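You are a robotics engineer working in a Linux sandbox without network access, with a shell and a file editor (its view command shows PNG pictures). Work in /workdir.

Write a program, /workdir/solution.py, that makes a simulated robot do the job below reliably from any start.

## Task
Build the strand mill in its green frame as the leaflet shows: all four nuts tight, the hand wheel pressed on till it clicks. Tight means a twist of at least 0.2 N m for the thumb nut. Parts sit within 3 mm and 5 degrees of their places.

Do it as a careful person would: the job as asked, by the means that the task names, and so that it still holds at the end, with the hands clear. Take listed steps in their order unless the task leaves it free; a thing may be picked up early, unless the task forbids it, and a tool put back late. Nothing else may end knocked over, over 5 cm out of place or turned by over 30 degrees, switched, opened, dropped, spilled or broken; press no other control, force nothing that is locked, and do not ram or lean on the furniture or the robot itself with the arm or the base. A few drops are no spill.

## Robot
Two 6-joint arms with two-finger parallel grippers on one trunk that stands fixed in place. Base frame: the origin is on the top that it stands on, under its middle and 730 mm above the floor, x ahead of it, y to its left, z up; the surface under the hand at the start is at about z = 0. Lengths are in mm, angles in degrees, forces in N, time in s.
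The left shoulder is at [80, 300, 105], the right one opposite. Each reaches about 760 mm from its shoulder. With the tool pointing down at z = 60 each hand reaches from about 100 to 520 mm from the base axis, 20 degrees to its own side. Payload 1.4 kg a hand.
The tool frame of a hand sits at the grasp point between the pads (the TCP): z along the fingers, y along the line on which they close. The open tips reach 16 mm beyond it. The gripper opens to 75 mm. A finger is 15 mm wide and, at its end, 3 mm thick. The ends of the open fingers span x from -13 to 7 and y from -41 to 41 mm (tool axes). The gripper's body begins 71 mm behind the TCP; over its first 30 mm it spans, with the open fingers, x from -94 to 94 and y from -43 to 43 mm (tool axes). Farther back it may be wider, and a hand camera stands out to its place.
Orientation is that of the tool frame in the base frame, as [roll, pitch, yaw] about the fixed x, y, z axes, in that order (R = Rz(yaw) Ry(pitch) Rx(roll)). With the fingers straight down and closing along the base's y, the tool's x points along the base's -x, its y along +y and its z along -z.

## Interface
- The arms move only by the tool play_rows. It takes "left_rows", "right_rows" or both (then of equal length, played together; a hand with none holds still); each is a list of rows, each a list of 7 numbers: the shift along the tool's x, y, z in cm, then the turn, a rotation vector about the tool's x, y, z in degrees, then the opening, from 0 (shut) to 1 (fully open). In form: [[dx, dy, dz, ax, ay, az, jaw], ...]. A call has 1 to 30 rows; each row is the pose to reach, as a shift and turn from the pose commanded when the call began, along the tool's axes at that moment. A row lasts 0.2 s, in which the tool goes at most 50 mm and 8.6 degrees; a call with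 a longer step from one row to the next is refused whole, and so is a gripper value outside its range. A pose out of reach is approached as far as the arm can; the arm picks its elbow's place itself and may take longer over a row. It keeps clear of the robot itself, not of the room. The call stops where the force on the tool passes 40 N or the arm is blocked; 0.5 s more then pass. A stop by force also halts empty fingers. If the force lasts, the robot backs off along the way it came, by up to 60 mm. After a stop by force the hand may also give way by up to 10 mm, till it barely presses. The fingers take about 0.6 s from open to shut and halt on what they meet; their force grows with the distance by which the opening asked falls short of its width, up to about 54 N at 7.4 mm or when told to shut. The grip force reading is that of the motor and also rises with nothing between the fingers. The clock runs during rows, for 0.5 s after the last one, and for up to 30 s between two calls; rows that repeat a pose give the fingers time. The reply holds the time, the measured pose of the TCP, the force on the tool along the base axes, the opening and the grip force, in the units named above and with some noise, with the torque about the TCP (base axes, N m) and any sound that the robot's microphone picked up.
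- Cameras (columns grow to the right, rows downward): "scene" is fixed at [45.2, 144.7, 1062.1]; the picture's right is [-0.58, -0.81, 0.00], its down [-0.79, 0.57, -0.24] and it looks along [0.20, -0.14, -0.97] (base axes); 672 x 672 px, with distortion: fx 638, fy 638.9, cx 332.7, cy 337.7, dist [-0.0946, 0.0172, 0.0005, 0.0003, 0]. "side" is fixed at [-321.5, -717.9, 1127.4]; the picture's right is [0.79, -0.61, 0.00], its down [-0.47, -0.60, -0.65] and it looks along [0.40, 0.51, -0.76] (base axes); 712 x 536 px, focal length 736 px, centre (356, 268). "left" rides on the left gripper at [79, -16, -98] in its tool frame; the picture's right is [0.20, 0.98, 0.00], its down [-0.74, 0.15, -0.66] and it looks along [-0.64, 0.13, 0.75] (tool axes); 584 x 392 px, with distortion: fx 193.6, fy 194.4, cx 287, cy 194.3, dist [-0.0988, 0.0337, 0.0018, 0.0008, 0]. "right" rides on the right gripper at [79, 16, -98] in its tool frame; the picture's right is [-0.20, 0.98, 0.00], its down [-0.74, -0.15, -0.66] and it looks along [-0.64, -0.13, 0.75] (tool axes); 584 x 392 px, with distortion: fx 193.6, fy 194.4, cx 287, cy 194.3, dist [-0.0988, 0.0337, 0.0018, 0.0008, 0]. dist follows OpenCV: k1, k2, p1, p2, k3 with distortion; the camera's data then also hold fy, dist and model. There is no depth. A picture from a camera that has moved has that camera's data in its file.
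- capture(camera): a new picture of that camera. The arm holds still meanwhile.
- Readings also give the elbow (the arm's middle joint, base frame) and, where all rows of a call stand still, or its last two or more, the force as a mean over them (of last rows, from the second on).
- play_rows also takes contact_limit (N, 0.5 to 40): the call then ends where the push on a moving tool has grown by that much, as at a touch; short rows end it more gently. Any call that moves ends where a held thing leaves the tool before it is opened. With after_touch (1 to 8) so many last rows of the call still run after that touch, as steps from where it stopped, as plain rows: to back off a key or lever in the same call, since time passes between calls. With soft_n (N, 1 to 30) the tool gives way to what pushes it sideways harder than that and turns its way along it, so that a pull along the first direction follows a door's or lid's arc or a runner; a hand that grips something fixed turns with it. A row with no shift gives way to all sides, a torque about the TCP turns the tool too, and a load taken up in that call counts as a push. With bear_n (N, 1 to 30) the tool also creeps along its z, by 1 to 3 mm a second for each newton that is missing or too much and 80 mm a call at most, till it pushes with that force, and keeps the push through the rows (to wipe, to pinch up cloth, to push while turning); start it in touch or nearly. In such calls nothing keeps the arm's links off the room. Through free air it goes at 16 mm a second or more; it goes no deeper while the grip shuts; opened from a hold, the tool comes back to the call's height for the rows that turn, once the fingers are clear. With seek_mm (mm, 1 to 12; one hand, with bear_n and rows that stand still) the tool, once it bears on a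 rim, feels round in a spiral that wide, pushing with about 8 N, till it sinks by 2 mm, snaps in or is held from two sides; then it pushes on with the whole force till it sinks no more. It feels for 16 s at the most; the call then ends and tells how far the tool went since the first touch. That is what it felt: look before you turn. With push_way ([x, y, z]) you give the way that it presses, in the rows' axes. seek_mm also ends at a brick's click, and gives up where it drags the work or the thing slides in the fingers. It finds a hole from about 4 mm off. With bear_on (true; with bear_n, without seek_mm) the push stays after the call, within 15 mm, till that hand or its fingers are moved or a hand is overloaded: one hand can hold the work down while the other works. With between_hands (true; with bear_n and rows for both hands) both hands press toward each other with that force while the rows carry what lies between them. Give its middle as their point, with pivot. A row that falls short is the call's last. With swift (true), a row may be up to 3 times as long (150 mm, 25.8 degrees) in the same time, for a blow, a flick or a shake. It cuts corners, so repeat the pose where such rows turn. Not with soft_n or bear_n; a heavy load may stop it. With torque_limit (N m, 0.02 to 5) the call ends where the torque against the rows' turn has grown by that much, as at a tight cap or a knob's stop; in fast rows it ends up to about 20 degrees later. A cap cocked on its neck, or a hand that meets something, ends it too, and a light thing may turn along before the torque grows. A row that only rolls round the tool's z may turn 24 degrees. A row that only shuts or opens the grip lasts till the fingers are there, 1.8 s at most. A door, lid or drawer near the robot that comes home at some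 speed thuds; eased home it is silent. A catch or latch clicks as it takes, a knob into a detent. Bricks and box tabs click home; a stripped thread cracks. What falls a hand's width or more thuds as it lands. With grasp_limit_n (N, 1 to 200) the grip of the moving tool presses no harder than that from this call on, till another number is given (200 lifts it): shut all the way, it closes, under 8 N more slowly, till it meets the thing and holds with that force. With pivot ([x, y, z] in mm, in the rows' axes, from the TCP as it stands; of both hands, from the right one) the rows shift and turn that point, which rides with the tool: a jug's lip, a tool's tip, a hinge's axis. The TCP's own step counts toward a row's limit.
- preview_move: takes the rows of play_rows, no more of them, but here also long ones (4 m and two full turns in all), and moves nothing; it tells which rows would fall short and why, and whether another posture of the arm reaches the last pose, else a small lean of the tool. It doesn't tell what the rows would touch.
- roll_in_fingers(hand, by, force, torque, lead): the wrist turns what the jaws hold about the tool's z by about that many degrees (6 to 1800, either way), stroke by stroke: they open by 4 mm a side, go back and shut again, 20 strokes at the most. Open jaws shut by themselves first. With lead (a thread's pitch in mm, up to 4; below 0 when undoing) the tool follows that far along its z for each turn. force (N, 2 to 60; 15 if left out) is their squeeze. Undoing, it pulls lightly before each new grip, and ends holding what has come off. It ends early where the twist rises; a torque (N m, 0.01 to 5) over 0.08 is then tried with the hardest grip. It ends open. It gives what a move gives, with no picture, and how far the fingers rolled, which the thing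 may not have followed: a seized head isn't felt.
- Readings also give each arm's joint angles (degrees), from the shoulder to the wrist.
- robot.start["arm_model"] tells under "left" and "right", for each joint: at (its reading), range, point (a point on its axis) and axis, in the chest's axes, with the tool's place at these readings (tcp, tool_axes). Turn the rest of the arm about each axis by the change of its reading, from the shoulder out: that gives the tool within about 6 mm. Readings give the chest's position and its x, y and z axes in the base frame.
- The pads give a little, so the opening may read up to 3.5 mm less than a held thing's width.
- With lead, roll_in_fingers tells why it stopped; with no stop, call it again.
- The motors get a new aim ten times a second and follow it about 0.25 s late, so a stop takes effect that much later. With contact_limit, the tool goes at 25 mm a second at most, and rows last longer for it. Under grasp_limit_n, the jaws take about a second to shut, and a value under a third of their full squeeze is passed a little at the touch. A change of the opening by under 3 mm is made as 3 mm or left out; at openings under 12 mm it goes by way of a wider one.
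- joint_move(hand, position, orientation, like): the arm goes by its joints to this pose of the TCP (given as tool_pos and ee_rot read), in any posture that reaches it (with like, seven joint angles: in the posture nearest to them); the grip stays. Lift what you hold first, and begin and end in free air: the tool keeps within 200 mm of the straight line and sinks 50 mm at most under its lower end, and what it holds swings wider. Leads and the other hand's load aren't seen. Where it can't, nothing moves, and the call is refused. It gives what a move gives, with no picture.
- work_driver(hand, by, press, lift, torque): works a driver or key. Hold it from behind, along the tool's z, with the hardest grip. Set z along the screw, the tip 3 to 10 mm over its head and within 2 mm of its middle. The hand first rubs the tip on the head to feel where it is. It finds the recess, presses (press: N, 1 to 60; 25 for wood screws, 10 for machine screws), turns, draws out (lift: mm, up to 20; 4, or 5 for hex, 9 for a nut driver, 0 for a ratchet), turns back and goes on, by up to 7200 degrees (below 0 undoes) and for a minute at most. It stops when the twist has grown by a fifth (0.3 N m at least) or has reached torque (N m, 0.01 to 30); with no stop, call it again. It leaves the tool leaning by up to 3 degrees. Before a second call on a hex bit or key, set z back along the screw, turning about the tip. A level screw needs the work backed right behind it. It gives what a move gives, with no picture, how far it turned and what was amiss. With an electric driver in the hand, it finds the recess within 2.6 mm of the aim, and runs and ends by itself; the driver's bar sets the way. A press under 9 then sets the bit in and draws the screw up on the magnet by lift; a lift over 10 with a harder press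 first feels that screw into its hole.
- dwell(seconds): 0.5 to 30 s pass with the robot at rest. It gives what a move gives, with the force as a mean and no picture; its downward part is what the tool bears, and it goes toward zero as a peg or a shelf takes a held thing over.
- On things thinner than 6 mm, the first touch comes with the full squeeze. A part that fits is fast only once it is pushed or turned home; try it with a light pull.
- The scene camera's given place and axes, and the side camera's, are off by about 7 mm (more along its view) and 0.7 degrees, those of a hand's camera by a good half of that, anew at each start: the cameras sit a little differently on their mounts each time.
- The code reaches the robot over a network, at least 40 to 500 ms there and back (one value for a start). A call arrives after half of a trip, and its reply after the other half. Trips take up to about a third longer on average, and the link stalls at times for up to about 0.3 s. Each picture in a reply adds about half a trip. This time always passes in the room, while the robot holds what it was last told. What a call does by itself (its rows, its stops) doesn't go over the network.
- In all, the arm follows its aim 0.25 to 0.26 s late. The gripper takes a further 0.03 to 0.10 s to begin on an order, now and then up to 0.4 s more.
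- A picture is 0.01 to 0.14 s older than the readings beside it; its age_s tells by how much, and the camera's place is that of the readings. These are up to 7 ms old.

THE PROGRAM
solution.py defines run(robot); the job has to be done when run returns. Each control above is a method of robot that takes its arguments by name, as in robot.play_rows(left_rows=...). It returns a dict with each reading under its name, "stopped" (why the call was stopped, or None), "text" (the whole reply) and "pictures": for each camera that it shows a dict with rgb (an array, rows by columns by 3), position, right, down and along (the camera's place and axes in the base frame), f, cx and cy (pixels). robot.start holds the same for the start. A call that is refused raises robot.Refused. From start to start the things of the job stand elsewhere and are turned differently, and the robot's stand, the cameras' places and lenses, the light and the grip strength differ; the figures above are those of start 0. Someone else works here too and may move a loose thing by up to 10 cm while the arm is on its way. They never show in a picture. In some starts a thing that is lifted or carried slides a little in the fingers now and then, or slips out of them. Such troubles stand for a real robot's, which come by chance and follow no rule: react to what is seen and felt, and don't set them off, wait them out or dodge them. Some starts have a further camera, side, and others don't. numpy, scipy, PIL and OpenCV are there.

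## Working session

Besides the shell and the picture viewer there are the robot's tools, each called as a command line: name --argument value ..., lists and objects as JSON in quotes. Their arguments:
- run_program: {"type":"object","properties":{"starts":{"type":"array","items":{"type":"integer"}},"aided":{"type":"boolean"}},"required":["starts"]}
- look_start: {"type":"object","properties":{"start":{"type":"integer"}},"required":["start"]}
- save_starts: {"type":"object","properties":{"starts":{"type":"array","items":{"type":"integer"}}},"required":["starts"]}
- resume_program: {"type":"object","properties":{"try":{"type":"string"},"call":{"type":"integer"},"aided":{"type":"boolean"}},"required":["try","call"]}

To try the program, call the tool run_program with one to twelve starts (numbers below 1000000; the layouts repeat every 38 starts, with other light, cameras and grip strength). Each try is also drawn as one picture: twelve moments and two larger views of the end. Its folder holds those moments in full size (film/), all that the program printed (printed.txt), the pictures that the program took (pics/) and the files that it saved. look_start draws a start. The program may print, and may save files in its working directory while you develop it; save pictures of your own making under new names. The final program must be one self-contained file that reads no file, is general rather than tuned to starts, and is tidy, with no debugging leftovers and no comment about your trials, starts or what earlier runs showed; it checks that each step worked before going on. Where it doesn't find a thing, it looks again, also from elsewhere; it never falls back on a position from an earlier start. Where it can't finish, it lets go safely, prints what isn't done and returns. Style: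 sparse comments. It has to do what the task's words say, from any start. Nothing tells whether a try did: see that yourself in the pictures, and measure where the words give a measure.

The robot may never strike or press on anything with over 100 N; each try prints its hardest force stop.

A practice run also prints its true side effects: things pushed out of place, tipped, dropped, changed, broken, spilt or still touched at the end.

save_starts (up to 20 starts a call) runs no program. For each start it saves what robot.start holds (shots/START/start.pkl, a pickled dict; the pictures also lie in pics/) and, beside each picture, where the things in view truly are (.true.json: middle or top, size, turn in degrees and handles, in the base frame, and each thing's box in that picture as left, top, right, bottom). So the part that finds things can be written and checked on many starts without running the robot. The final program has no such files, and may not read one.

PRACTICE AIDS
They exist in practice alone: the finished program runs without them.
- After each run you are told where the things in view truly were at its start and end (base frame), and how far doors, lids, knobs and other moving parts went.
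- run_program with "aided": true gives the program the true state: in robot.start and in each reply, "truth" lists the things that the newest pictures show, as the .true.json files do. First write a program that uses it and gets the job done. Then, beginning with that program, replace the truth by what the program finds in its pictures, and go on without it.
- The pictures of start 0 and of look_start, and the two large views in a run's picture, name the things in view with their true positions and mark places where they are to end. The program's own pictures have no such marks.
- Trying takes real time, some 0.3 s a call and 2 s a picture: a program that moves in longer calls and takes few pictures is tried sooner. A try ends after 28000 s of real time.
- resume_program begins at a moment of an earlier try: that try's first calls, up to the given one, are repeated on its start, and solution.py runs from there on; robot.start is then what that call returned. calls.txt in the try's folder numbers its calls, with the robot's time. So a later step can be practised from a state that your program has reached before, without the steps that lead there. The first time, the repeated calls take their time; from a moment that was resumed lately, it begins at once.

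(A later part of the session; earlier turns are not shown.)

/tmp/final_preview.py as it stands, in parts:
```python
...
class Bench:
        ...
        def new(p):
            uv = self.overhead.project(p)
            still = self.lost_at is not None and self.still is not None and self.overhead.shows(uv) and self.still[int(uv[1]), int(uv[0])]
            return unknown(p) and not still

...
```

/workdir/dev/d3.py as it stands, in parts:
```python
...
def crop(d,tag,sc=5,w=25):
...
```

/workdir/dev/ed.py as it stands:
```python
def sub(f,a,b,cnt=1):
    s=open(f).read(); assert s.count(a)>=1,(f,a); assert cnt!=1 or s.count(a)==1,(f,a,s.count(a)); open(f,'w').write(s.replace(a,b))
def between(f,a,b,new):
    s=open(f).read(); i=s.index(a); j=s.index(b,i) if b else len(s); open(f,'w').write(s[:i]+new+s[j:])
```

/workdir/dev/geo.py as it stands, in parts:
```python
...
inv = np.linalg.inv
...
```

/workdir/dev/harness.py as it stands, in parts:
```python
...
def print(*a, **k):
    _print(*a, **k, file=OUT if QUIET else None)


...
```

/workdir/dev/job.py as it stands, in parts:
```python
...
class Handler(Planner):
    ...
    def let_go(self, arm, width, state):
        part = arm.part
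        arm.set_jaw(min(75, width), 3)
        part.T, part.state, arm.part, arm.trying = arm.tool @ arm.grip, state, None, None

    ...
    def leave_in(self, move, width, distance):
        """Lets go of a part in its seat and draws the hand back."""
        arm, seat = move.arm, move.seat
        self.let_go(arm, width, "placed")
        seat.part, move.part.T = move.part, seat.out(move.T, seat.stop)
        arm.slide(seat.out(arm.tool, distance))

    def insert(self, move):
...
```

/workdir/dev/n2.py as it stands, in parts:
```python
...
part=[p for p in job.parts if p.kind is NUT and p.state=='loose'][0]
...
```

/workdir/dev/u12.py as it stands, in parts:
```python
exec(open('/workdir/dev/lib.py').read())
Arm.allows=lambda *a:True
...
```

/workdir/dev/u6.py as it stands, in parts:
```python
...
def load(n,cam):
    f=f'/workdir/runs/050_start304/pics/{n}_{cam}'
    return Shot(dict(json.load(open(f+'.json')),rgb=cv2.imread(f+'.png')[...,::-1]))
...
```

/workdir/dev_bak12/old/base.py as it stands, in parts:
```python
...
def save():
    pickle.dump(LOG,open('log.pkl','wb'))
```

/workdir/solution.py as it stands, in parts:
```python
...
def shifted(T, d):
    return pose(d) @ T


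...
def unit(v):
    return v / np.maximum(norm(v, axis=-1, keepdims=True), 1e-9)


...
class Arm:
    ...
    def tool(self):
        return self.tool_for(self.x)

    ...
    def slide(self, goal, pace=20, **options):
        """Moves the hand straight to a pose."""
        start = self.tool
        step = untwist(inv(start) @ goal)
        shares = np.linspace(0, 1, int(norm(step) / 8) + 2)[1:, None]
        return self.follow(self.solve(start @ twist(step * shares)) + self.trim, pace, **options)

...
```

View /workdir/m1.png

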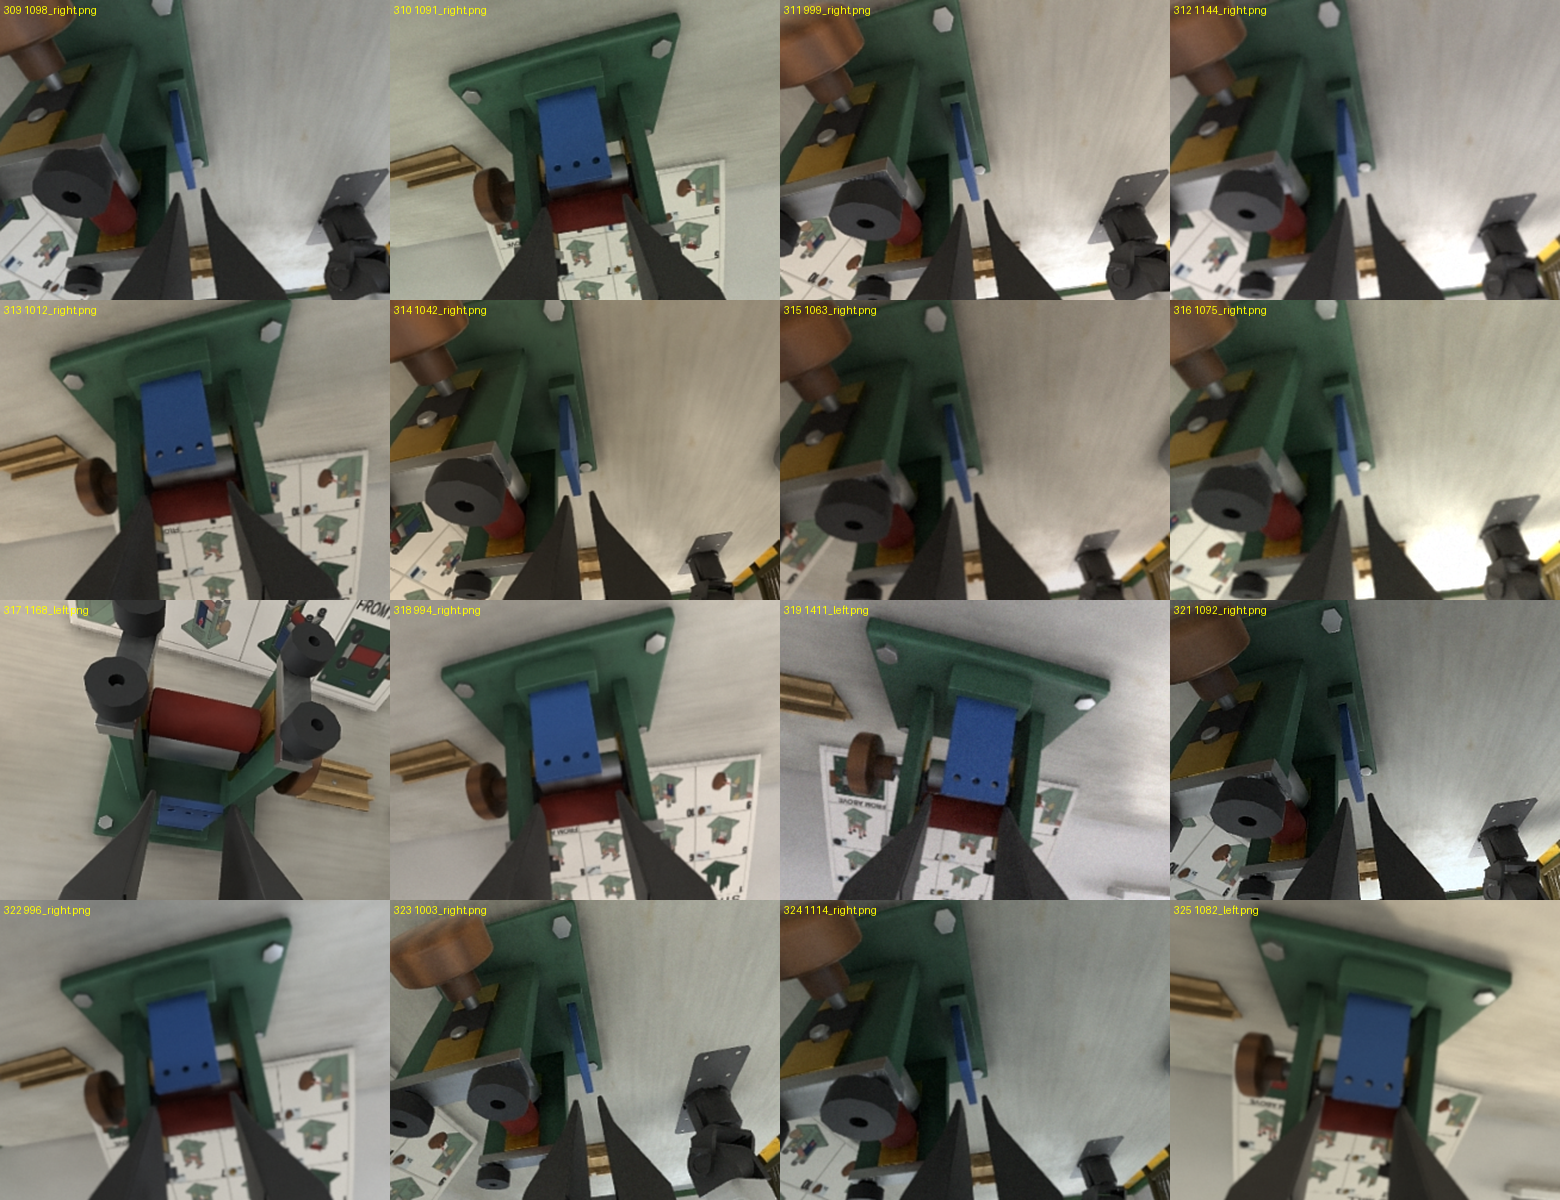

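```bash
cd /workdir; python3 - <<'EOF'
import glob
from PIL import Image, ImageDraw
ev=[(309,954),(309,1014),(312,199),(312,287),(312,337),(314,401),(315,141),(317,337),(317,1132),(321,97),(321,366),(324,116),(324,174),(325,195)]
W,H=260,200
m=Image.new('RGB',(6*W,7*H))
for i,(s,n) in enumerate(ev):
    d=glob.glob(f'/workdir/runs/05[78]_start{s}')[0]
    num=lambda p:int(p.split('/')[-1].split('_')[0])
    ps=sorted([p for p in glob.glob(d+'/pics/*.png') if 'left' in p or 'right' in p], key=num)
    sel=[p for p in ps if num(p)<n][-2:]+[p for p in ps if num(p)>n][:1]
    for k,p in enumerate(sel):
        im=Image.open(p).convert('RGB'); w,h=im.size
        im=im.crop((int(w*0.24),int(h*0.1),int(w*0.76),int(h*0.7))).resize((W,H),Image.LANCZOS)
        ImageDraw.Draw(im).text((4,4),f'{s}@{n} '+p.split('/')[-1],fill=(255,0,0))
        m.paste(im,((i%2*3+k)*W,i//2*H))
m.save('/workdir/m1.png')
EOF
```

```text
(no output)
```

View /workdir/m1.png

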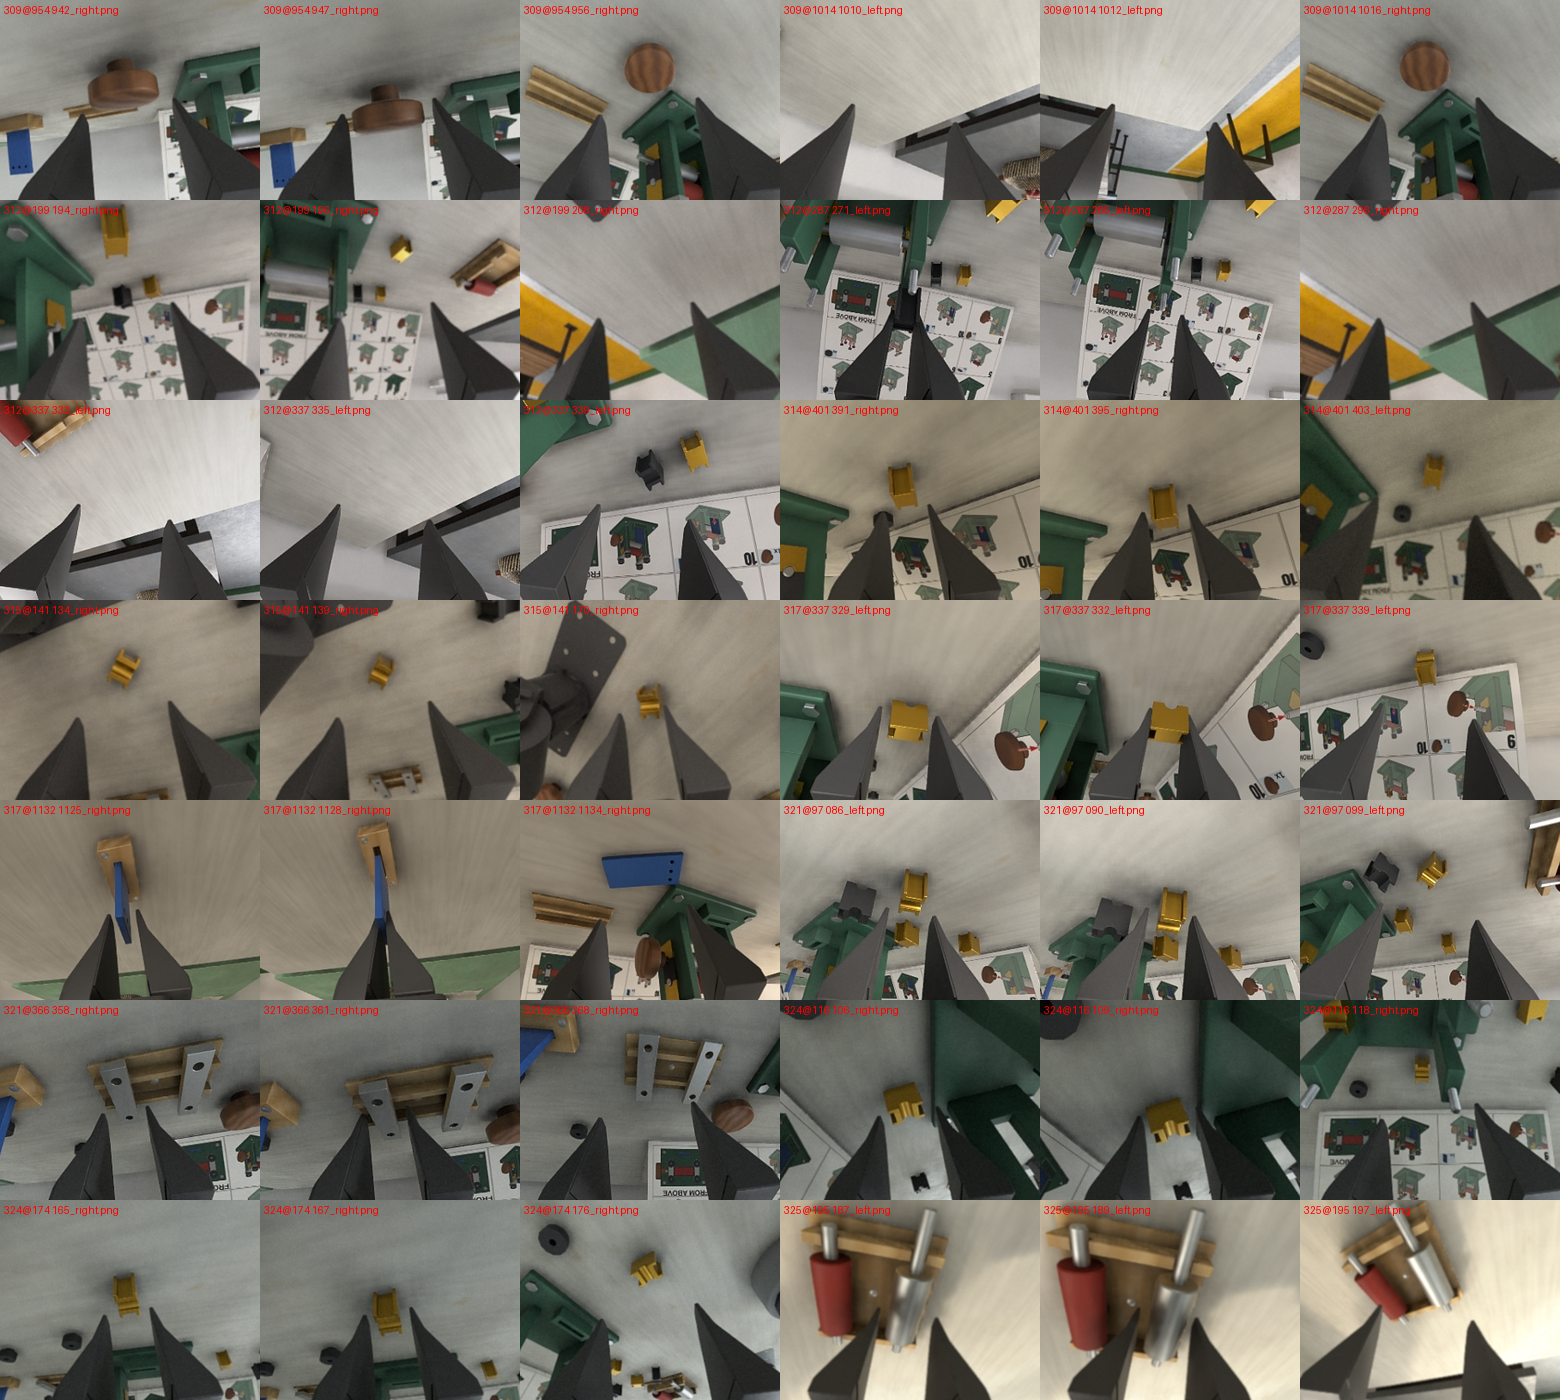

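run_program --starts '[326,327,328,329,330,331,332,333]'

```text
start 326: the program ran to its end; ended at 1784 s after 955 calls; force stops 0; side effects: none; picture: runs/059_start326/film.png
truly, at the start (base frame, mm): brass bearing block middle [275.0, 326.0, 13.0], turned -94.0 degrees; black spacer block middle [454.0, 386.0, 16.0], turned 20.0 degrees; brass bearing block middle [330.0, 241.0, 13.0], turned -104.0 degrees; brass bearing block middle [186.0, 238.0, 13.0], turned -20.0 degrees; black spacer block middle [480.0, 459.0, 16.0], turned -87.0 degrees; brass bearing block middle [360.0, 299.0, 13.0], turned -112.0 degrees; steel roller middle [253.0, 434.0, 25.0], turned 0.0 degrees; red rubber roller middle [317.0, 445.0, 25.0], turned 0.0 degrees; clamp bar middle [365.0, -46.0, 18.0], turned -90.0 degrees; clamp bar middle [365.0, -104.0, 18.0], turned -90.0 degrees; blue strand guide middle [335.0, -210.0, 46.0], turned -90.0 degrees; thumb nut middle [425.0, 16.0, 8.0], turned 72.0 degrees; thumb nut middle [23.0, -158.0, 8.0], turned 167.0 degrees; thumb nut middle [155.0, -21.0, 8.0], turned 38.0 degrees; thumb nut middle [205.0, 79.0, 8.0], turned 53.0 degrees; wooden hand wheel middle [492.0, -209.0, 16.0], turned -15.0 degrees
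truly, at the end (base frame, mm): brass bearing block middle [335.0, 155.0, 58.0], turned -90.0 degrees; black spacer block middle [335.0, 65.0, 87.0], turned 90.0 degrees; brass bearing block middle [335.0, 155.0, 115.0], turned -90.0 degrees; brass bearing block middle [335.0, 65.0, 58.0], turned -90.0 degrees; black spacer block middle [335.0, 155.0, 87.0], turned -90.0 degrees; brass bearing block middle [335.0, 65.0, 115.0], turned -90.0 degrees; steel roller middle [335.0, 101.0, 71.0], turned 0.0 degrees; red rubber roller middle [335.0, 110.0, 102.0], turned -180.0 degrees; clamp bar middle [335.0, 155.0, 132.0], turned -90.0 degrees; clamp bar middle [334.0, 65.0, 132.0], turned -90.0 degrees; blue strand guide middle [277.0, 110.0, 57.0], turned 90.0 degrees; thumb nut middle [309.0, 155.0, 144.0], turned 22.0 degrees; thumb nut middle [361.0, 65.0, 144.0], turned 104.0 degrees; thumb nut middle [309.0, 65.0, 144.0], turned 128.0 degrees; thumb nut middle [361.0, 155.0, 144.0], turned 120.0 degrees; wooden hand wheel middle [336.0, 31.0, 71.0], turned 0.0 degrees
The strand mill is built.

start 327: the simulator could not run this start; take another

start 328: the program ran to its end; ended at 1931 s after 1025 calls; force stops 0; side effects: none; picture: runs/059_start328/film.png
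truly, at the start (base frame, mm): brass bearing block middle [423.0, 180.0, 13.0], turned 98.0 degrees; black spacer block middle [182.0, 83.0, 16.0], turned 158.0 degrees; brass bearing block middle [296.0, 152.0, 13.0], turned -96.0 degrees; brass bearing block middle [447.0, 339.0, 13.0], turned 18.0 degrees; black spacer block middle [447.0, 114.0, 16.0], turned 84.0 degrees; brass bearing block middle [257.0, 226.0, 13.0], turned -59.0 degrees; steel roller middle [253.0, 334.0, 25.0], turned 0.0 degrees; red rubber roller middle [317.0, 345.0, 25.0], turned 0.0 degrees; clamp bar middle [365.0, -146.0, 18.0], turned -90.0 degrees; clamp bar middle [365.0, -204.0, 18.0], turned -90.0 degrees; blue strand guide middle [335.0, -310.0, 46.0], turned -90.0 degrees; thumb nut middle [450.0, -19.0, 8.0], turned -88.0 degrees; thumb nut middle [237.0, -157.0, 8.0], turned -36.0 degrees; thumb nut middle [228.0, -339.0, 8.0], turned -42.0 degrees; thumb nut middle [332.0, -432.0, 8.0], turned -87.0 degrees; wooden hand wheel middle [144.0, -144.0, 16.0], turned -176.0 degrees
truly, at the end (base frame, mm): brass bearing block middle [335.0, 55.0, 58.0], turned 90.0 degrees; black spacer block middle [335.0, 55.0, 87.0], turned -90.0 degrees; brass bearing block middle [335.0, 55.0, 115.0], turned -90.0 degrees; brass bearing block middle [335.0, -35.0, 58.0], turned 90.0 degrees; black spacer block middle [335.0, -35.0, 87.0], turned 90.0 degrees; brass bearing block middle [335.0, -35.0, 115.0], turned -90.0 degrees; steel roller middle [335.0, 1.0, 71.0], turned 0.0 degrees; red rubber roller middle [335.0, 10.0, 102.0], turned 180.0 degrees; clamp bar middle [335.0, 55.0, 132.0], turned -90.0 degrees; clamp bar middle [335.0, -35.0, 132.0], turned -91.0 degrees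; blue strand guide middle [277.0, 10.0, 57.0], turned 90.0 degrees; thumb nut middle [309.0, 55.0, 144.0], turned -38.0 degrees; thumb nut middle [361.0, 55.0, 144.0], turned -11.0 degrees; thumb nut middle [361.0, -35.0, 144.0], turned -119.0 degrees; thumb nut middle [309.0, -35.0, 144.0], turned -119.0 degrees; wooden hand wheel middle [335.0, -69.0, 71.0], turned 0.0 degrees
The strand mill is built.

start 329: the program ran to its end; ended at 1873 s after 980 calls; force stops 0; side effects: none; picture: runs/059_start329/film.png
truly, at the start (base frame, mm): brass bearing block middle [218.0, 230.0, 13.0], turned 91.0 degrees; black spacer block middle [392.0, 310.0, 16.0], turned 59.0 degrees; brass bearing block middle [382.0, 243.0, 13.0], turned -111.0 degrees; brass bearing block middle [494.0, 355.0, 13.0], turned 31.0 degrees; black spacer block middle [197.0, 174.0, 16.0], turned -4.0 degrees; brass bearing block middle [269.0, 298.0, 13.0], turned -73.0 degrees; steel roller middle [253.0, 434.0, 25.0], turned 0.0 degrees; red rubber roller middle [317.0, 445.0, 25.0], turned 0.0 degrees; clamp bar middle [365.0, -46.0, 18.0], turned -90.0 degrees; clamp bar middle [365.0, -104.0, 18.0], turned -90.0 degrees; blue strand guide middle [335.0, -210.0, 46.0], turned -90.0 degrees; thumb nut middle [409.0, 143.0, 8.0], turned 43.0 degrees; thumb nut middle [458.0, -182.0, 8.0], turned -117.0 degrees; thumb nut middle [121.0, 126.0, 8.0], turned -97.0 degrees; thumb nut middle [119.0, -216.0, 8.0], turned 158.0 degrees; wooden hand wheel middle [423.0, -305.0, 16.0], turned 149.0 degrees
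truly, at the end (base frame, mm): brass bearing block middle [335.0, 155.0, 58.0], turned 90.0 degrees; black spacer block middle [335.0, 65.0, 87.0], turned 90.0 degrees; brass bearing block middle [335.0, 155.0, 115.0], turned -90.0 degrees; brass bearing block middle [335.0, 65.0, 58.0], turned 90.0 degrees; black spacer block middle [335.0, 155.0, 87.0], turned 90.0 degrees; brass bearing block middle [335.0, 65.0, 115.0], turned -90.0 degrees; steel roller middle [335.0, 101.0, 71.0], turned 0.0 degrees; red rubber roller middle [335.0, 110.0, 102.0], turned 180.0 degrees; clamp bar middle [336.0, 155.0, 132.0], turned -90.0 degrees; clamp bar middle [334.0, 66.0, 132.0], turned -90.0 degrees; blue strand guide middle [277.0, 110.0, 57.0], turned -90.0 degrees; thumb nut middle [309.0, 65.0, 144.0], turned 4.0 degrees; thumb nut middle [361.0, 65.0, 144.0], turned 176.0 degrees; thumb nut middle [309.0, 155.0, 144.0], turned -154.0 degrees; thumb nut middle [361.0, 155.0, 144.0], turned -114.0 degrees; wooden hand wheel middle [336.0, 31.0, 71.0], turned -180.0 degrees
The strand mill is built.

start 330: the simulator could not run this start; take another

start 331: the simulator could not run this start; take another

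start 332: the program ran to its end; ended at 2044 s after 1107 calls; force stops 0; side effects: none; picture: runs/059_start332/film.png
truly, at the start (base frame, mm): brass bearing block middle [407.0, 92.0, 13.0], turned -107.0 degrees; black spacer block middle [459.0, -128.0, 16.0], turned -60.0 degrees; brass bearing block middle [354.0, 133.0, 13.0], turned -93.0 degrees; brass bearing block middle [202.0, -24.0, 13.0], turned 50.0 degrees; black spacer block middle [206.0, 164.0, 16.0], turned 162.0 degrees; brass bearing block middle [295.0, 201.0, 13.0], turned -122.0 degrees; steel roller middle [253.0, 334.0, 25.0], turned 0.0 degrees; red rubber roller middle [317.0, 345.0, 25.0], turned 0.0 degrees; clamp bar middle [365.0, -146.0, 18.0], turned -90.0 degrees; clamp bar middle [365.0, -204.0, 18.0], turned -90.0 degrees; blue strand guide middle [335.0, -310.0, 46.0], turned -90.0 degrees; thumb nut middle [217.0, -104.0, 8.0], turned -97.0 degrees; thumb nut middle [286.0, 149.0, 8.0], turned 95.0 degrees; thumb nut middle [209.0, 84.0, 8.0], turned 42.0 degrees; thumb nut middle [33.0, -114.0, 8.0], turned -35.0 degrees; wooden hand wheel middle [394.0, -275.0, 16.0], turned -73.0 degrees
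truly, at the end (base frame, mm): brass bearing block middle [335.0, -35.0, 58.0], turned -90.0 degrees; black spacer block middle [335.0, -35.0, 87.0], turned -90.0 degrees; brass bearing block middle [335.0, 55.0, 115.0], turned -90.0 degrees; brass bearing block middle [335.0, 55.0, 58.0], turned 90.0 degrees; black spacer block middle [335.0, 55.0, 87.0], turned -90.0 degrees; brass bearing block middle [335.0, -35.0, 115.0], turned 90.0 degrees; steel roller middle [335.0, 1.0, 71.0], turned -180.0 degrees; red rubber roller middle [335.0, 11.0, 102.0], turned -180.0 degrees; clamp bar middle [335.0, 55.0, 132.0], turned -91.0 degrees; clamp bar middle [334.0, -34.0, 132.0], turned -90.0 degrees; blue strand guide middle [277.0, 10.0, 57.0], turned 90.0 degrees; thumb nut middle [309.0, -35.0, 144.0], turned -157.0 degrees; thumb nut middle [309.0, 55.0, 144.0], turned 65.0 degrees; thumb nut middle [361.0, 55.0, 144.0], turned 63.0 degrees; thumb nut middle [361.0, -35.0, 144.0], turned 45.0 degrees; wooden hand wheel middle [336.0, -69.0, 71.0], turned 0.0 degrees
The strand mill is built.

start 333: the program ran to its end; ended at 4174 s after 2333 calls; force stops 1, the hardest at 44 N; side effects: none; picture: runs/059_start333/film.png
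truly, at the start (base frame, mm): brass bearing block middle [165.0, 49.0, 13.0], turned 89.0 degrees; black spacer block middle [422.0, 197.0, 16.0], turned 99.0 degrees; brass bearing block middle [291.0, 164.0, 13.0], turned -55.0 degrees; brass bearing block middle [483.0, 237.0, 13.0], turned 103.0 degrees; black spacer block middle [212.0, -45.0, 16.0], turned 162.0 degrees; brass bearing block middle [451.0, 117.0, 13.0], turned -88.0 degrees; steel roller middle [253.0, 334.0, 25.0], turned 0.0 degrees; red rubber roller middle [317.0, 345.0, 25.0], turned 0.0 degrees; clamp bar middle [365.0, -146.0, 18.0], turned -90.0 degrees; clamp bar middle [365.0, -204.0, 18.0], turned -90.0 degrees; blue strand guide middle [335.0, -310.0, 46.0], turned -90.0 degrees; thumb nut middle [503.0, -290.0, 8.0], turned -101.0 degrees; thumb nut middle [159.0, -109.0, 8.0], turned 0.0 degrees; thumb nut middle [479.0, -396.0, 8.0], turned 44.0 degrees; thumb nut middle [458.0, -83.0, 8.0], turned -173.0 degrees; wooden hand wheel middle [219.0, -421.0, 16.0], turned -84.0 degrees
truly, at the end (base frame, mm): brass bearing block middle [335.0, -35.0, 58.0], turned -90.0 degrees; black spacer block middle [422.0, 197.0, 16.0], turned 99.0 degrees; brass bearing block middle [291.0, 164.0, 13.0], turned -55.0 degrees; brass bearing block middle [335.0, 55.0, 58.0], turned 90.0 degrees; black spacer block middle [212.0, -45.0, 16.0], turned 162.0 degrees; brass bearing block middle [451.0, 117.0, 13.0], turned -88.0 degrees; steel roller middle [343.0, -2.0, 100.0], turned 108.0 degrees; red rubber roller middle [317.0, 345.0, 25.0], turned 0.0 degrees; clamp bar middle [365.0, -146.0, 18.0], turned -90.0 degrees; clamp bar middle [365.0, -204.0, 18.0], turned -90.0 degrees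; blue strand guide middle [335.0, -310.0, 46.0], turned -90.0 degrees; thumb nut middle [503.0, -290.0, 8.0], turned -101.0 degrees; thumb nut middle [159.0, -109.0, 8.0], turned 0.0 degrees; thumb nut middle [479.0, -396.0, 8.0], turned 44.0 degrees; thumb nut middle [458.0, -83.0, 8.0], turned -173.0 degrees; wooden hand wheel middle [219.0, -421.0, 16.0], turned -84.0 degrees
Gave up: there is no way to take a steel roller
Not done: steel roller, left spacer block, right spacer block, red roller, upper left brass block, upper right brass block, left clamp bar, right clamp bar, back left thumb nut, back right thumb nut, front left thumb nut, front right thumb nut, hand wheel, strand guide
```

```bash
cd /workdir; d=runs/059_start333; ls $d/pics | grep png | head -90 | tr '\n' ' '; echo; sed -n 135,215p $d/calls.txt | tr '\n' ';' | cut -c1-2500; grep -v "play_rows$\|capture$\|preview_move$" $d/calls.txt | head
```

```text
000_left.png 000_right.png 000_scene.png 000_side.png 007_scene.png 010_left.png 014_right.png 018_left.png 021_left.png 023_left.png 029_right.png 031_right.png 034_right.png 037_scene.png 041_scene.png 045_scene.png 049_left.png 051_left.png 055_left.png 057_left.png 060_left.png 065_left.png 071_left.png 088_left.png 092_right.png 095_right.png 099_right.png 101_right.png 105_right.png 112_right.png 117_right.png 1180_left.png 1182_left.png 134_right.png 1385_left.png 1387_left.png 138_left.png 140_left.png 142_left.png 148_left.png 151_left.png 158_left.png 1591_left.png 1593_left.png 160_left.png 165_left.png 171_left.png 174_left.png 1796_left.png 1798_left.png 183_left.png 185_left.png 187_left.png 189_left.png 192_left.png 194_left.png 197_left.png 199_left.png 2001_left.png 2003_left.png 201_left.png 204_left.png 206_left.png 208_left.png 211_left.png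 213_left.png 215_left.png 218_left.png 2205_left.png 2207_left.png 220_left.png 222_left.png 225_scene.png 227_left.png 229_left.png 233_scene.png 236_scene.png 239_left.png 241_left.png 259_left.png 261_left.png 263_left.png 266_left.png 268_left.png 270_left.png 387_left.png 389_left.png 559_left.png 561_left.png 767_left.png 
135 229.6 s play_rows;136 230.6 s play_rows;137 230.7 s capture;138 232.8 s play_rows;139 233.9 s play_rows;140 234.9 s play_rows;141 236.0 s play_rows;142 236.1 s capture;143 237.7 s play_rows;144 238.8 s play_rows;145 238.9 s capture;146 240.3 s play_rows;147 241.3 s play_rows;148 242.3 s play_rows;149 243.4 s play_rows;150 244.6 s play_rows;151 246.1 s play_rows;152 248.1 s play_rows;153 248.2 s capture;154 252.5 s play_rows;155 252.6 s capture;156 255.5 s play_rows;157 255.6 s capture;158 258.4 s play_rows;159 258.6 s capture;160 261.8 s play_rows;161 261.9 s capture;162 267.5 s play_rows;163 267.6 s capture;164 280.8 s play_rows;165 280.9 s capture;166 286.2 s play_rows;167 286.3 s capture;168 289.8 s play_rows;169 289.9 s capture;170 307.2 s play_rows;171 307.3 s capture;172 310.9 s play_rows;173 311.1 s capture;174 316.4 s play_rows;175 316.5 s capture;176 334.5 s play_rows;177 334.6 s capture;178 338.5 s play_rows;179 338.6 s capture;180 343.9 s play_rows;181 344.0 s capture;182 358.8 s play_rows;183 358.9 s capture;184 362.9 s play_rows;185 363.0 s capture;186 368.9 s play_rows;187 369.0 s capture;188 398.9 s play_rows;189 399.0 s capture;190 409.2 s play_rows;191 409.3 s capture;192 413.6 s play_rows;193 413.7 s capture;194 420.5 s play_rows;195 423.1 s play_rows;196 423.2 s capture;197 427.2 s play_rows;198 431.1 s play_rows;199 431.2 s capture;200 434.1 s play_rows;201 438.0 s play_rows;202 438.1 s capture;203 442.7 s play_rows;204 442.9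 s capture;205 448.7 s preview_move;206 448.9 s preview_move;207 449.0 s preview_move;208 449.1 s preview_move;209 449.3 s preview_move;210 449.4 s preview_move;211 477.2 s preview_move;212 477.3 s preview_move;213 477.5 s preview_move;214 477.6 s preview_move;215 493.8 s preview_move;
218 507.4 s joint_move
```

View /workdir/runs/059_start333/film.png

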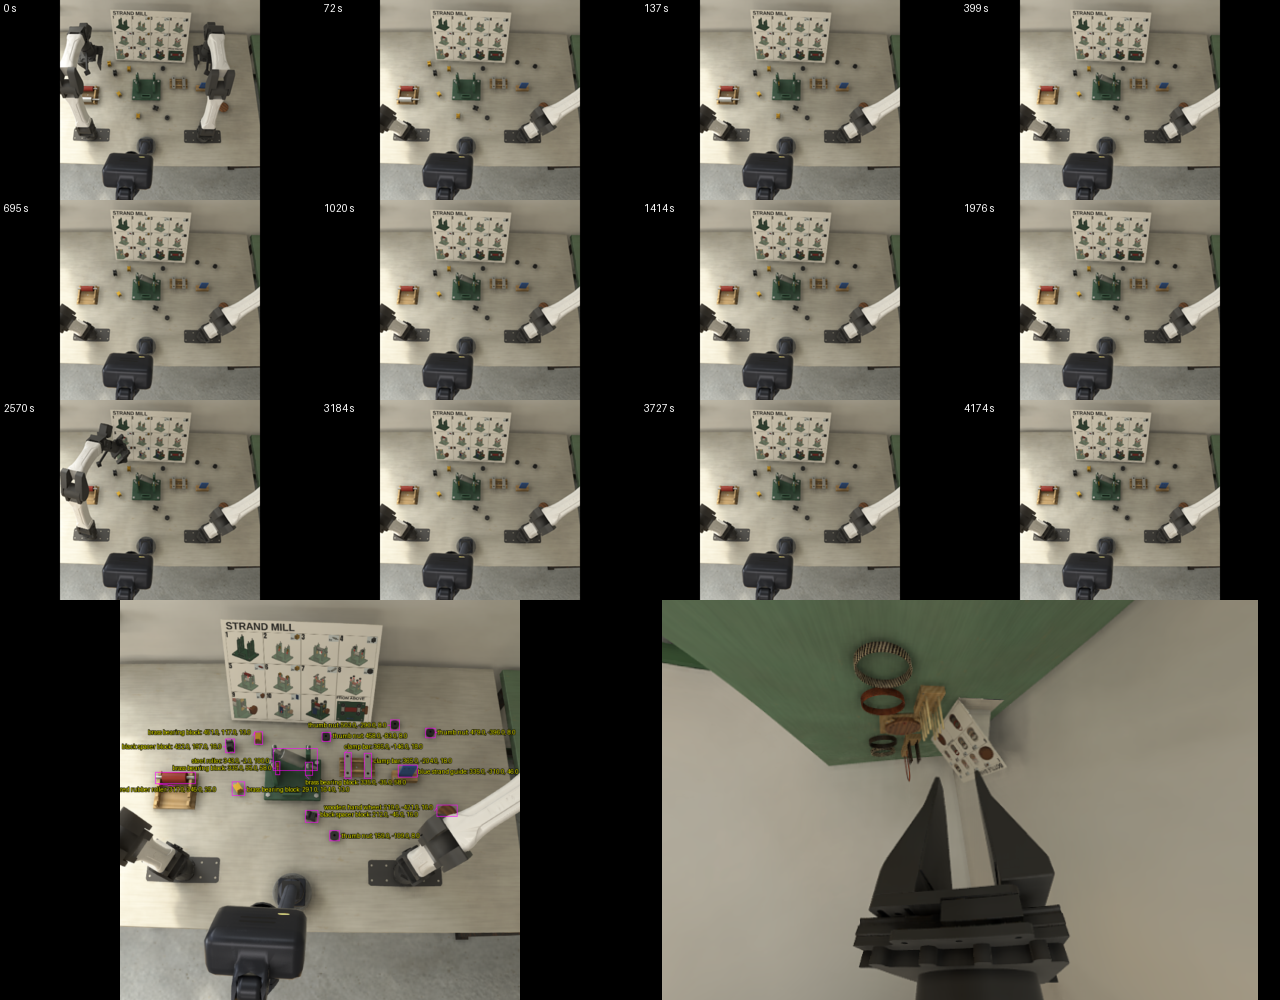

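```bash
cd /workdir; python3 - <<'EOF'
import glob
from PIL import Image, ImageDraw
d='/workdir/runs/059_start333/pics/'
ns=[148,151,158,160,165,171,174,183,185,227,229,239,241,259,266,387]
W,H=390,290
m=Image.new('RGB',(4*W,4*H))
for i,n in enumerate(ns):
    im=Image.open(d+f'{n:03d}_left.png').convert('RGB'); w,h=im.size
    im=im.crop((int(w*0.22),int(h*0.08),int(w*0.78),int(h*0.72))).resize((W,H),Image.LANCZOS)
    ImageDraw.Draw(im).text((4,4),str(n),fill=(255,0,0))
    m.paste(im,(i%4*W,i//4*H))
m.save('/workdir/m1.png')
EOF
sed -n 112,137p runs/059_start333/calls.txt | tr '\n' ';'
```

```text
112 200.1 s capture;113 205.0 s play_rows;114 205.1 s capture;115 206.6 s play_rows;116 206.7 s capture;117 208.4 s play_rows;118 209.5 s play_rows;119 210.5 s play_rows;120 211.6 s play_rows;121 211.7 s capture;122 213.4 s play_rows;123 214.8 s play_rows;124 215.0 s capture;125 219.8 s play_rows;126 221.0 s play_rows;127 222.2 s play_rows;128 223.3 s play_rows;129 224.3 s play_rows;130 224.4 s capture;131 225.8 s play_rows;132 225.9 s capture;133 227.5 s play_rows;134 228.5 s play_rows;135 229.6 s play_rows;136 230.6 s play_rows;137 230.7 s capture;
```

View /workdir/m1.png

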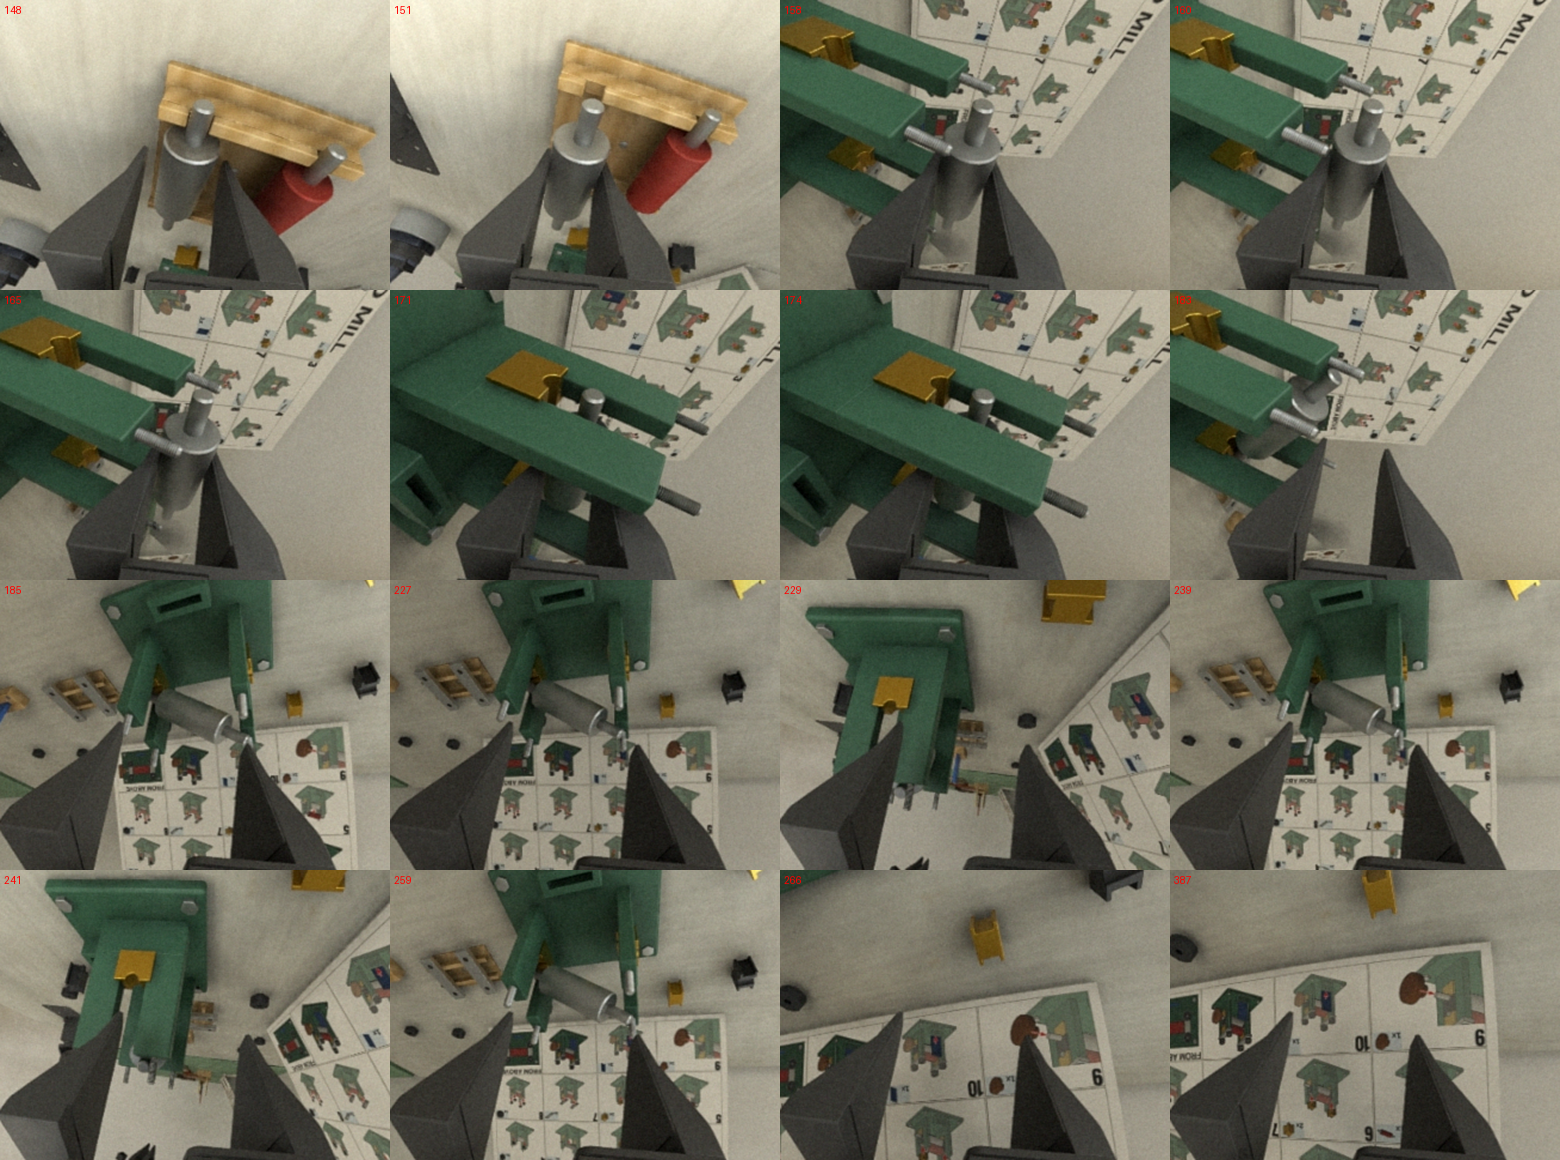

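```bash
cd /workdir; cat runs/059_start333/pics/174_left.json; echo; cat > /tmp/tilt.py <<'EOF'
import glob, json, sys, numpy as np
from scipy.spatial.transform import Rotation as Ro
def cam(j):
    T=np.eye(4); T[:3,0]=j['right']; T[:3,1]=j['down']; T[:3,2]=j['along']; T[:3,3]=j['position']; return T
L={'left':([79,-16,-98],[0.20,0.98,0],[-0.74,0.15,-0.66],[-0.64,0.13,0.75]),'right':([79,16,-98],[-0.20,0.98,0],[-0.74,-0.15,-0.66],[-0.64,-0.13,0.75])}
L={k:cam(dict(position=v[0],right=v[1],down=v[2],along=v[3])) for k,v in L.items()}
for d in sorted(sum((glob.glob(f'/workdir/runs/{r}_start*') for r in sys.argv[1:]),[])):
    out=[]
    for p in sorted(glob.glob(d+'/pics/*t.json'),key=lambda p:int(p.split('/')[-1].split('_')[0])):
        if 'true' in p: continue
        j=json.load(open(p)); j=j.get('camera',j) if 'position' not in j else j
        side='left' if 'left' in p else 'right'
        T=cam(j)@np.linalg.inv(L[side]); tip=T[:3,3]+10*T[:3,2]
        tilt=np.degrees(np.arcsin(abs(np.clip(T[2,1],-1,1)))); n=int(p.split('/')[-1].split('_')[0])
        if abs(T[1,1])<0.15 and n<600 and ((tip[2]<38 and tip[2]>15 and tip[1]>200) or (75<tip[2]<135 and min(abs(tip[0]-335),abs(tip[0]-285))<15)):
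            out.append('%d%s z%.0f:%.0f'%(n,side[0],tip[2],tilt))
    print(d[-3:],' | '.join(out[:12]))
EOF
python3 /tmp/tilt.py 050 057 058 059
```

```text
{"position": [242.0, 117.8, 109.7], "right": [0.3581, 0.2642, 0.8955], "down": [-0.7306, -0.5178, 0.445], "along": [0.5814, -0.8136, 0.0076], "f": 193.6, "cx": 287.0, "cy": 194.3, "fy": 194.4, "dist": [-0.0988, 0.0337, 0.0018, 0.0008, 0], "model": "radial", "age_s": 0.037}
301 128l z24:0 | 149l z94:30 | 278l z24:0 | 298l z128:10
302 133l z23:3 | 150l z82:58 | 248l z21:3 | 261l z116:7
303 142l z24:9 | 161l z95:12 | 262l z26:2 | 277l z125:1
304 164l z25:0 | 185l z98:29 | 190l z93:29 | 313l z26:0 | 330l z127:9
305 146r z122:3 | 156r z123:3 | 170l z23:8 | 189l z95:31 | 192l z96:31 | 314l z23:0 | 329l z126:1 | 342l z90:1
306 226l z26:3 | 246l z103:32 | 349l z26:3 | 364l z133:12
307 
308 141l z24:0 | 193l z94:10 | 287l z26:0 | 305l z26:1 | 323l z121:0
309 129l z22:19 | 148l z96:32 | 248l z26:0 | 266l z123:2
310 163l z28:24 | 182l z91:31 | 187l z89:30 | 314l z24:2 | 330l z120:1 | 406l z37:3 | 411l z18:3
311 145l z23:10 | 164l z92:31 | 264l z24:1 | 279l z123:0
312 155l z23:8 | 176l z92:29 | 436l z24:1 | 449l z126:1
313 167l z24:1 | 197l z19:3 | 214l z98:4 | 345l z29:2 | 358l z126:4
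314 173l z24:0 | 190l z93:29 | 315l z24:0 | 333l z124:9
315 246l z23:2 | 267l z92:29 | 361l z24:2 | 376l z122:8
316 142l z22:3 | 160l z90:10 | 258l z24:2 | 273l z120:10
317 124l z23:3 | 142l z86:28 | 251l z23:4 | 267l z119:8 | 370l z85:3
318 129l z24:1 | 158l z34:2 | 182l z91:0 | 282l z25:2 | 295l z122:0
319 93l z118:3 | 146l z19:1 | 186l z23:0 | 212l z34:2 | 231l z90:2 | 376l z24:2 | 393l z120:2
321 102l z85:2 | 146l z23:3 | 167l z92:30 | 260l z23:5 | 276l z119:9
322 129l z23:2 | 146l z90:29 | 149l z89:29 | 274l z22:3 | 288l z120:1
323 134l z25:1 | 160l z37:3 | 162l z16:3 | 177l z97:1 | 300l z28:3 | 312l z126:1
324 222l z22:3 | 247l z89:29 | 359l z22:3 | 376l z117:8
325 189l z24:3 | 214l z24:3 | 241l z34:3 | 258l z89:9 | 391l z24:4 | 407l z119:9
326 141l z24:1 | 169l z35:0 | 171l z15:0 | 188l z91:0 | 319l z23:2 | 336l z120:0
327 155l z27:4 | 205l z98:5 | 341l z29:3 | 355l z127:4
328 58l z107:2 | 217l z24:11 | 240l z96:62 | 243l z99:62 | 333l z24:1 | 348l z121:2 | 365l z84:1
329 129l z22:27 | 148l z99:31 | 153l z101:31 | 159l z99:31 | 252l z29:4 | 268l z126:2
330 171l z25:2 | 190l z92:9 | 285l z23:1 | 302l z124:2
331 416l z99:0
332 184l z23:9 | 205l z93:11 | 305l z23:1 | 325l z122:1 | 366l z87:1 | 383l z86:1 | 436l z32:0
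333 148l z23:8 | 171l z105:71 | 174l z106:71
```

```bash
cd /workdir/dev; cp /workdir/solution.py /workdir/solution_v12.py; cat > /tmp/e2.py <<'EOF'
import sys; sys.path.insert(0,'/workdir/dev')
from ed import *
sub('job.py', '''        """Lets go of a part in its seat and draws the hand back."""
        arm, seat = move.arm, move.seat
        self.let_go(arm, width, "placed")
        seat.part, move.part.T = move.part, seat.out(move.T, seat.stop)
        arm.slide(seat.out(arm.tool, distance))
''', '''        """Lets go of a part in its seat and draws the hand back; a finger that lies under it slides out first."""
        arm, seat = move.arm, move.seat
        self.let_go(arm, width, "placed")
        seat.part, move.part.T = move.part, seat.out(move.T, seat.stop)
        across, end = arm.tool[:3, 1], seat.out(arm.tool, distance)
        if abs(across @ seat.way) > 0.25:
            arm.slide(shifted(arm.tool, 28 * unit(across * (across @ seat.way) - seat.way)), 10)
            say('slid out', seat.name, 'tilt %.0f' % np.degrees(np.arcsin(abs(across @ seat.way))), arm.force, self.robot.n)  #D
        arm.slide(end)
''')
EOF
python3 /tmp/e2.py; cat x1.py; for s in 327 330 331; do echo $s $(wc -l < ../runs/059_start$s/calls.txt 2>/dev/null) $(ls ../runs/059_start$s | tr '\n' ' ') $(ls ../runs/059_start$s/pics | wc -l); ls -l --time-style=full-iso ../runs/059_start$s/pics | sort -k7 | sed -n '2p;$p' | awk '{print $7,$9}'; done; ls -l --time-style=full-iso ../runs/059_start*/film.png | awk '{print $7,$9}'
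```

```text
def experiment(job):
    try:
        if not RESUME:
            job.survey()
            mark(job,'surveyed')
        job.build()
    except Trouble as t:
        say('GAVE UP',t)
    finally:
        say('done',sum(s.done for st in job.steps for s in st),'of 16')
    job.stand_down()
327 pics printed.txt solution.py 272
00:00:00.000000000 000_left.json
00:00:00.000000000 764_left.png
330 pics printed.txt solution.py 308
00:00:00.000000000 000_left.json
00:00:00.000000000 557_left.png
331 pics printed.txt solution.py 224
00:00:00.000000000 000_left.json
00:00:00.000000000 457_left.png
00:00:00.000000000 ../runs/059_start326/film.png
00:00:00.000000000 ../runs/059_start328/film.png
00:00:00.000000000 ../runs/059_start329/film.png
00:00:00.000000000 ../runs/059_start332/film.png
00:00:00.000000000 ../runs/059_start333/film.pngbash: ../runs/059_start327/calls.txt: No such file or directory
bash: ../runs/059_start330/calls.txt: No such file or directory
bash: ../runs/059_start331/calls.txt: No such file or directory
```

```bash
cd /workdir; for s in 327 330 331; do echo "$s: [$(cat runs/059_start$s/printed.txt)] $(ls runs/059_start$s/pics | grep png | sort -n | tail -22 | sed 's/.png//' | tr '\n' ' ')"; done; free -m; ps aux --sort=-rss | head -5 | cut -c1-160; python3 - <<'EOF'
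import glob
from PIL import Image, ImageDraw
W,H=320,215
m=Image.new('RGB',(5*W,3*H))
for r,s in enumerate((327,330,331)):
    num=lambda p:int(p.split('/')[-1].split('_')[0])
    ps=sorted(glob.glob(f'/workdir/runs/059_start{s}/pics/*.png'), key=num)[-5:]
    for k,p in enumerate(ps):
        im=Image.open(p).convert('RGB').resize((W,H),Image.LANCZOS)
        ImageDraw.Draw(im).text((4,4),f'{s} '+p.split('/')[-1],fill=(255,0,0))
        m.paste(im,(k*W,r*H))
m.save('/workdir/m1.png')
EOF
```

```text
327: [] 521_left 528_left 604_left 607_left 609_left 614_left 618_left 621_left 627_left 633_left 642_left 648_left 722_left 725_left 727_left 730_left 733_left 736_left 741_left 746_left 755_left 764_left 
330: [] 491_right 494_left 496_left 499_right 501_right 504_right 510_right 512_right 515_left 517_left 519_left 522_left 527_left 534_right 536_right 538_right 541_right 544_right 549_right 551_right 555_left 557_left 
331: [] 397_left 400_left 402_left 404_left 407_left 410_left 414_scene 416_left 418_left 420_left 425_left 427_left 431_left 433_left 437_left 439_left 443_left 445_left 449_left 451_left 455_left 457_left 
               total        used        free      shared  buff/cache   available
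Mem:            3984         410        3515          13         330        3573
Swap:              0           0           0
USER       PID %CPU %MEM    VSZ   RSS TTY      STAT START   TIME COMMAND
root         1  0.9  0.3  69296 16100 ?        S<Ll Dec27  11:02 /process_api --firecracker-init --addr 0.0.0.0:2024 --max-ws-buffer-size 32768 --block-local-co
agent     5800  0.0  0.1   7112  4180 ?        R    13:10   0:00 ps aux --sort=-rss
agent      445  0.0  0.0   6136  3516 ?        Ss   Dec27   0:01 bash /dev/fd/3
```

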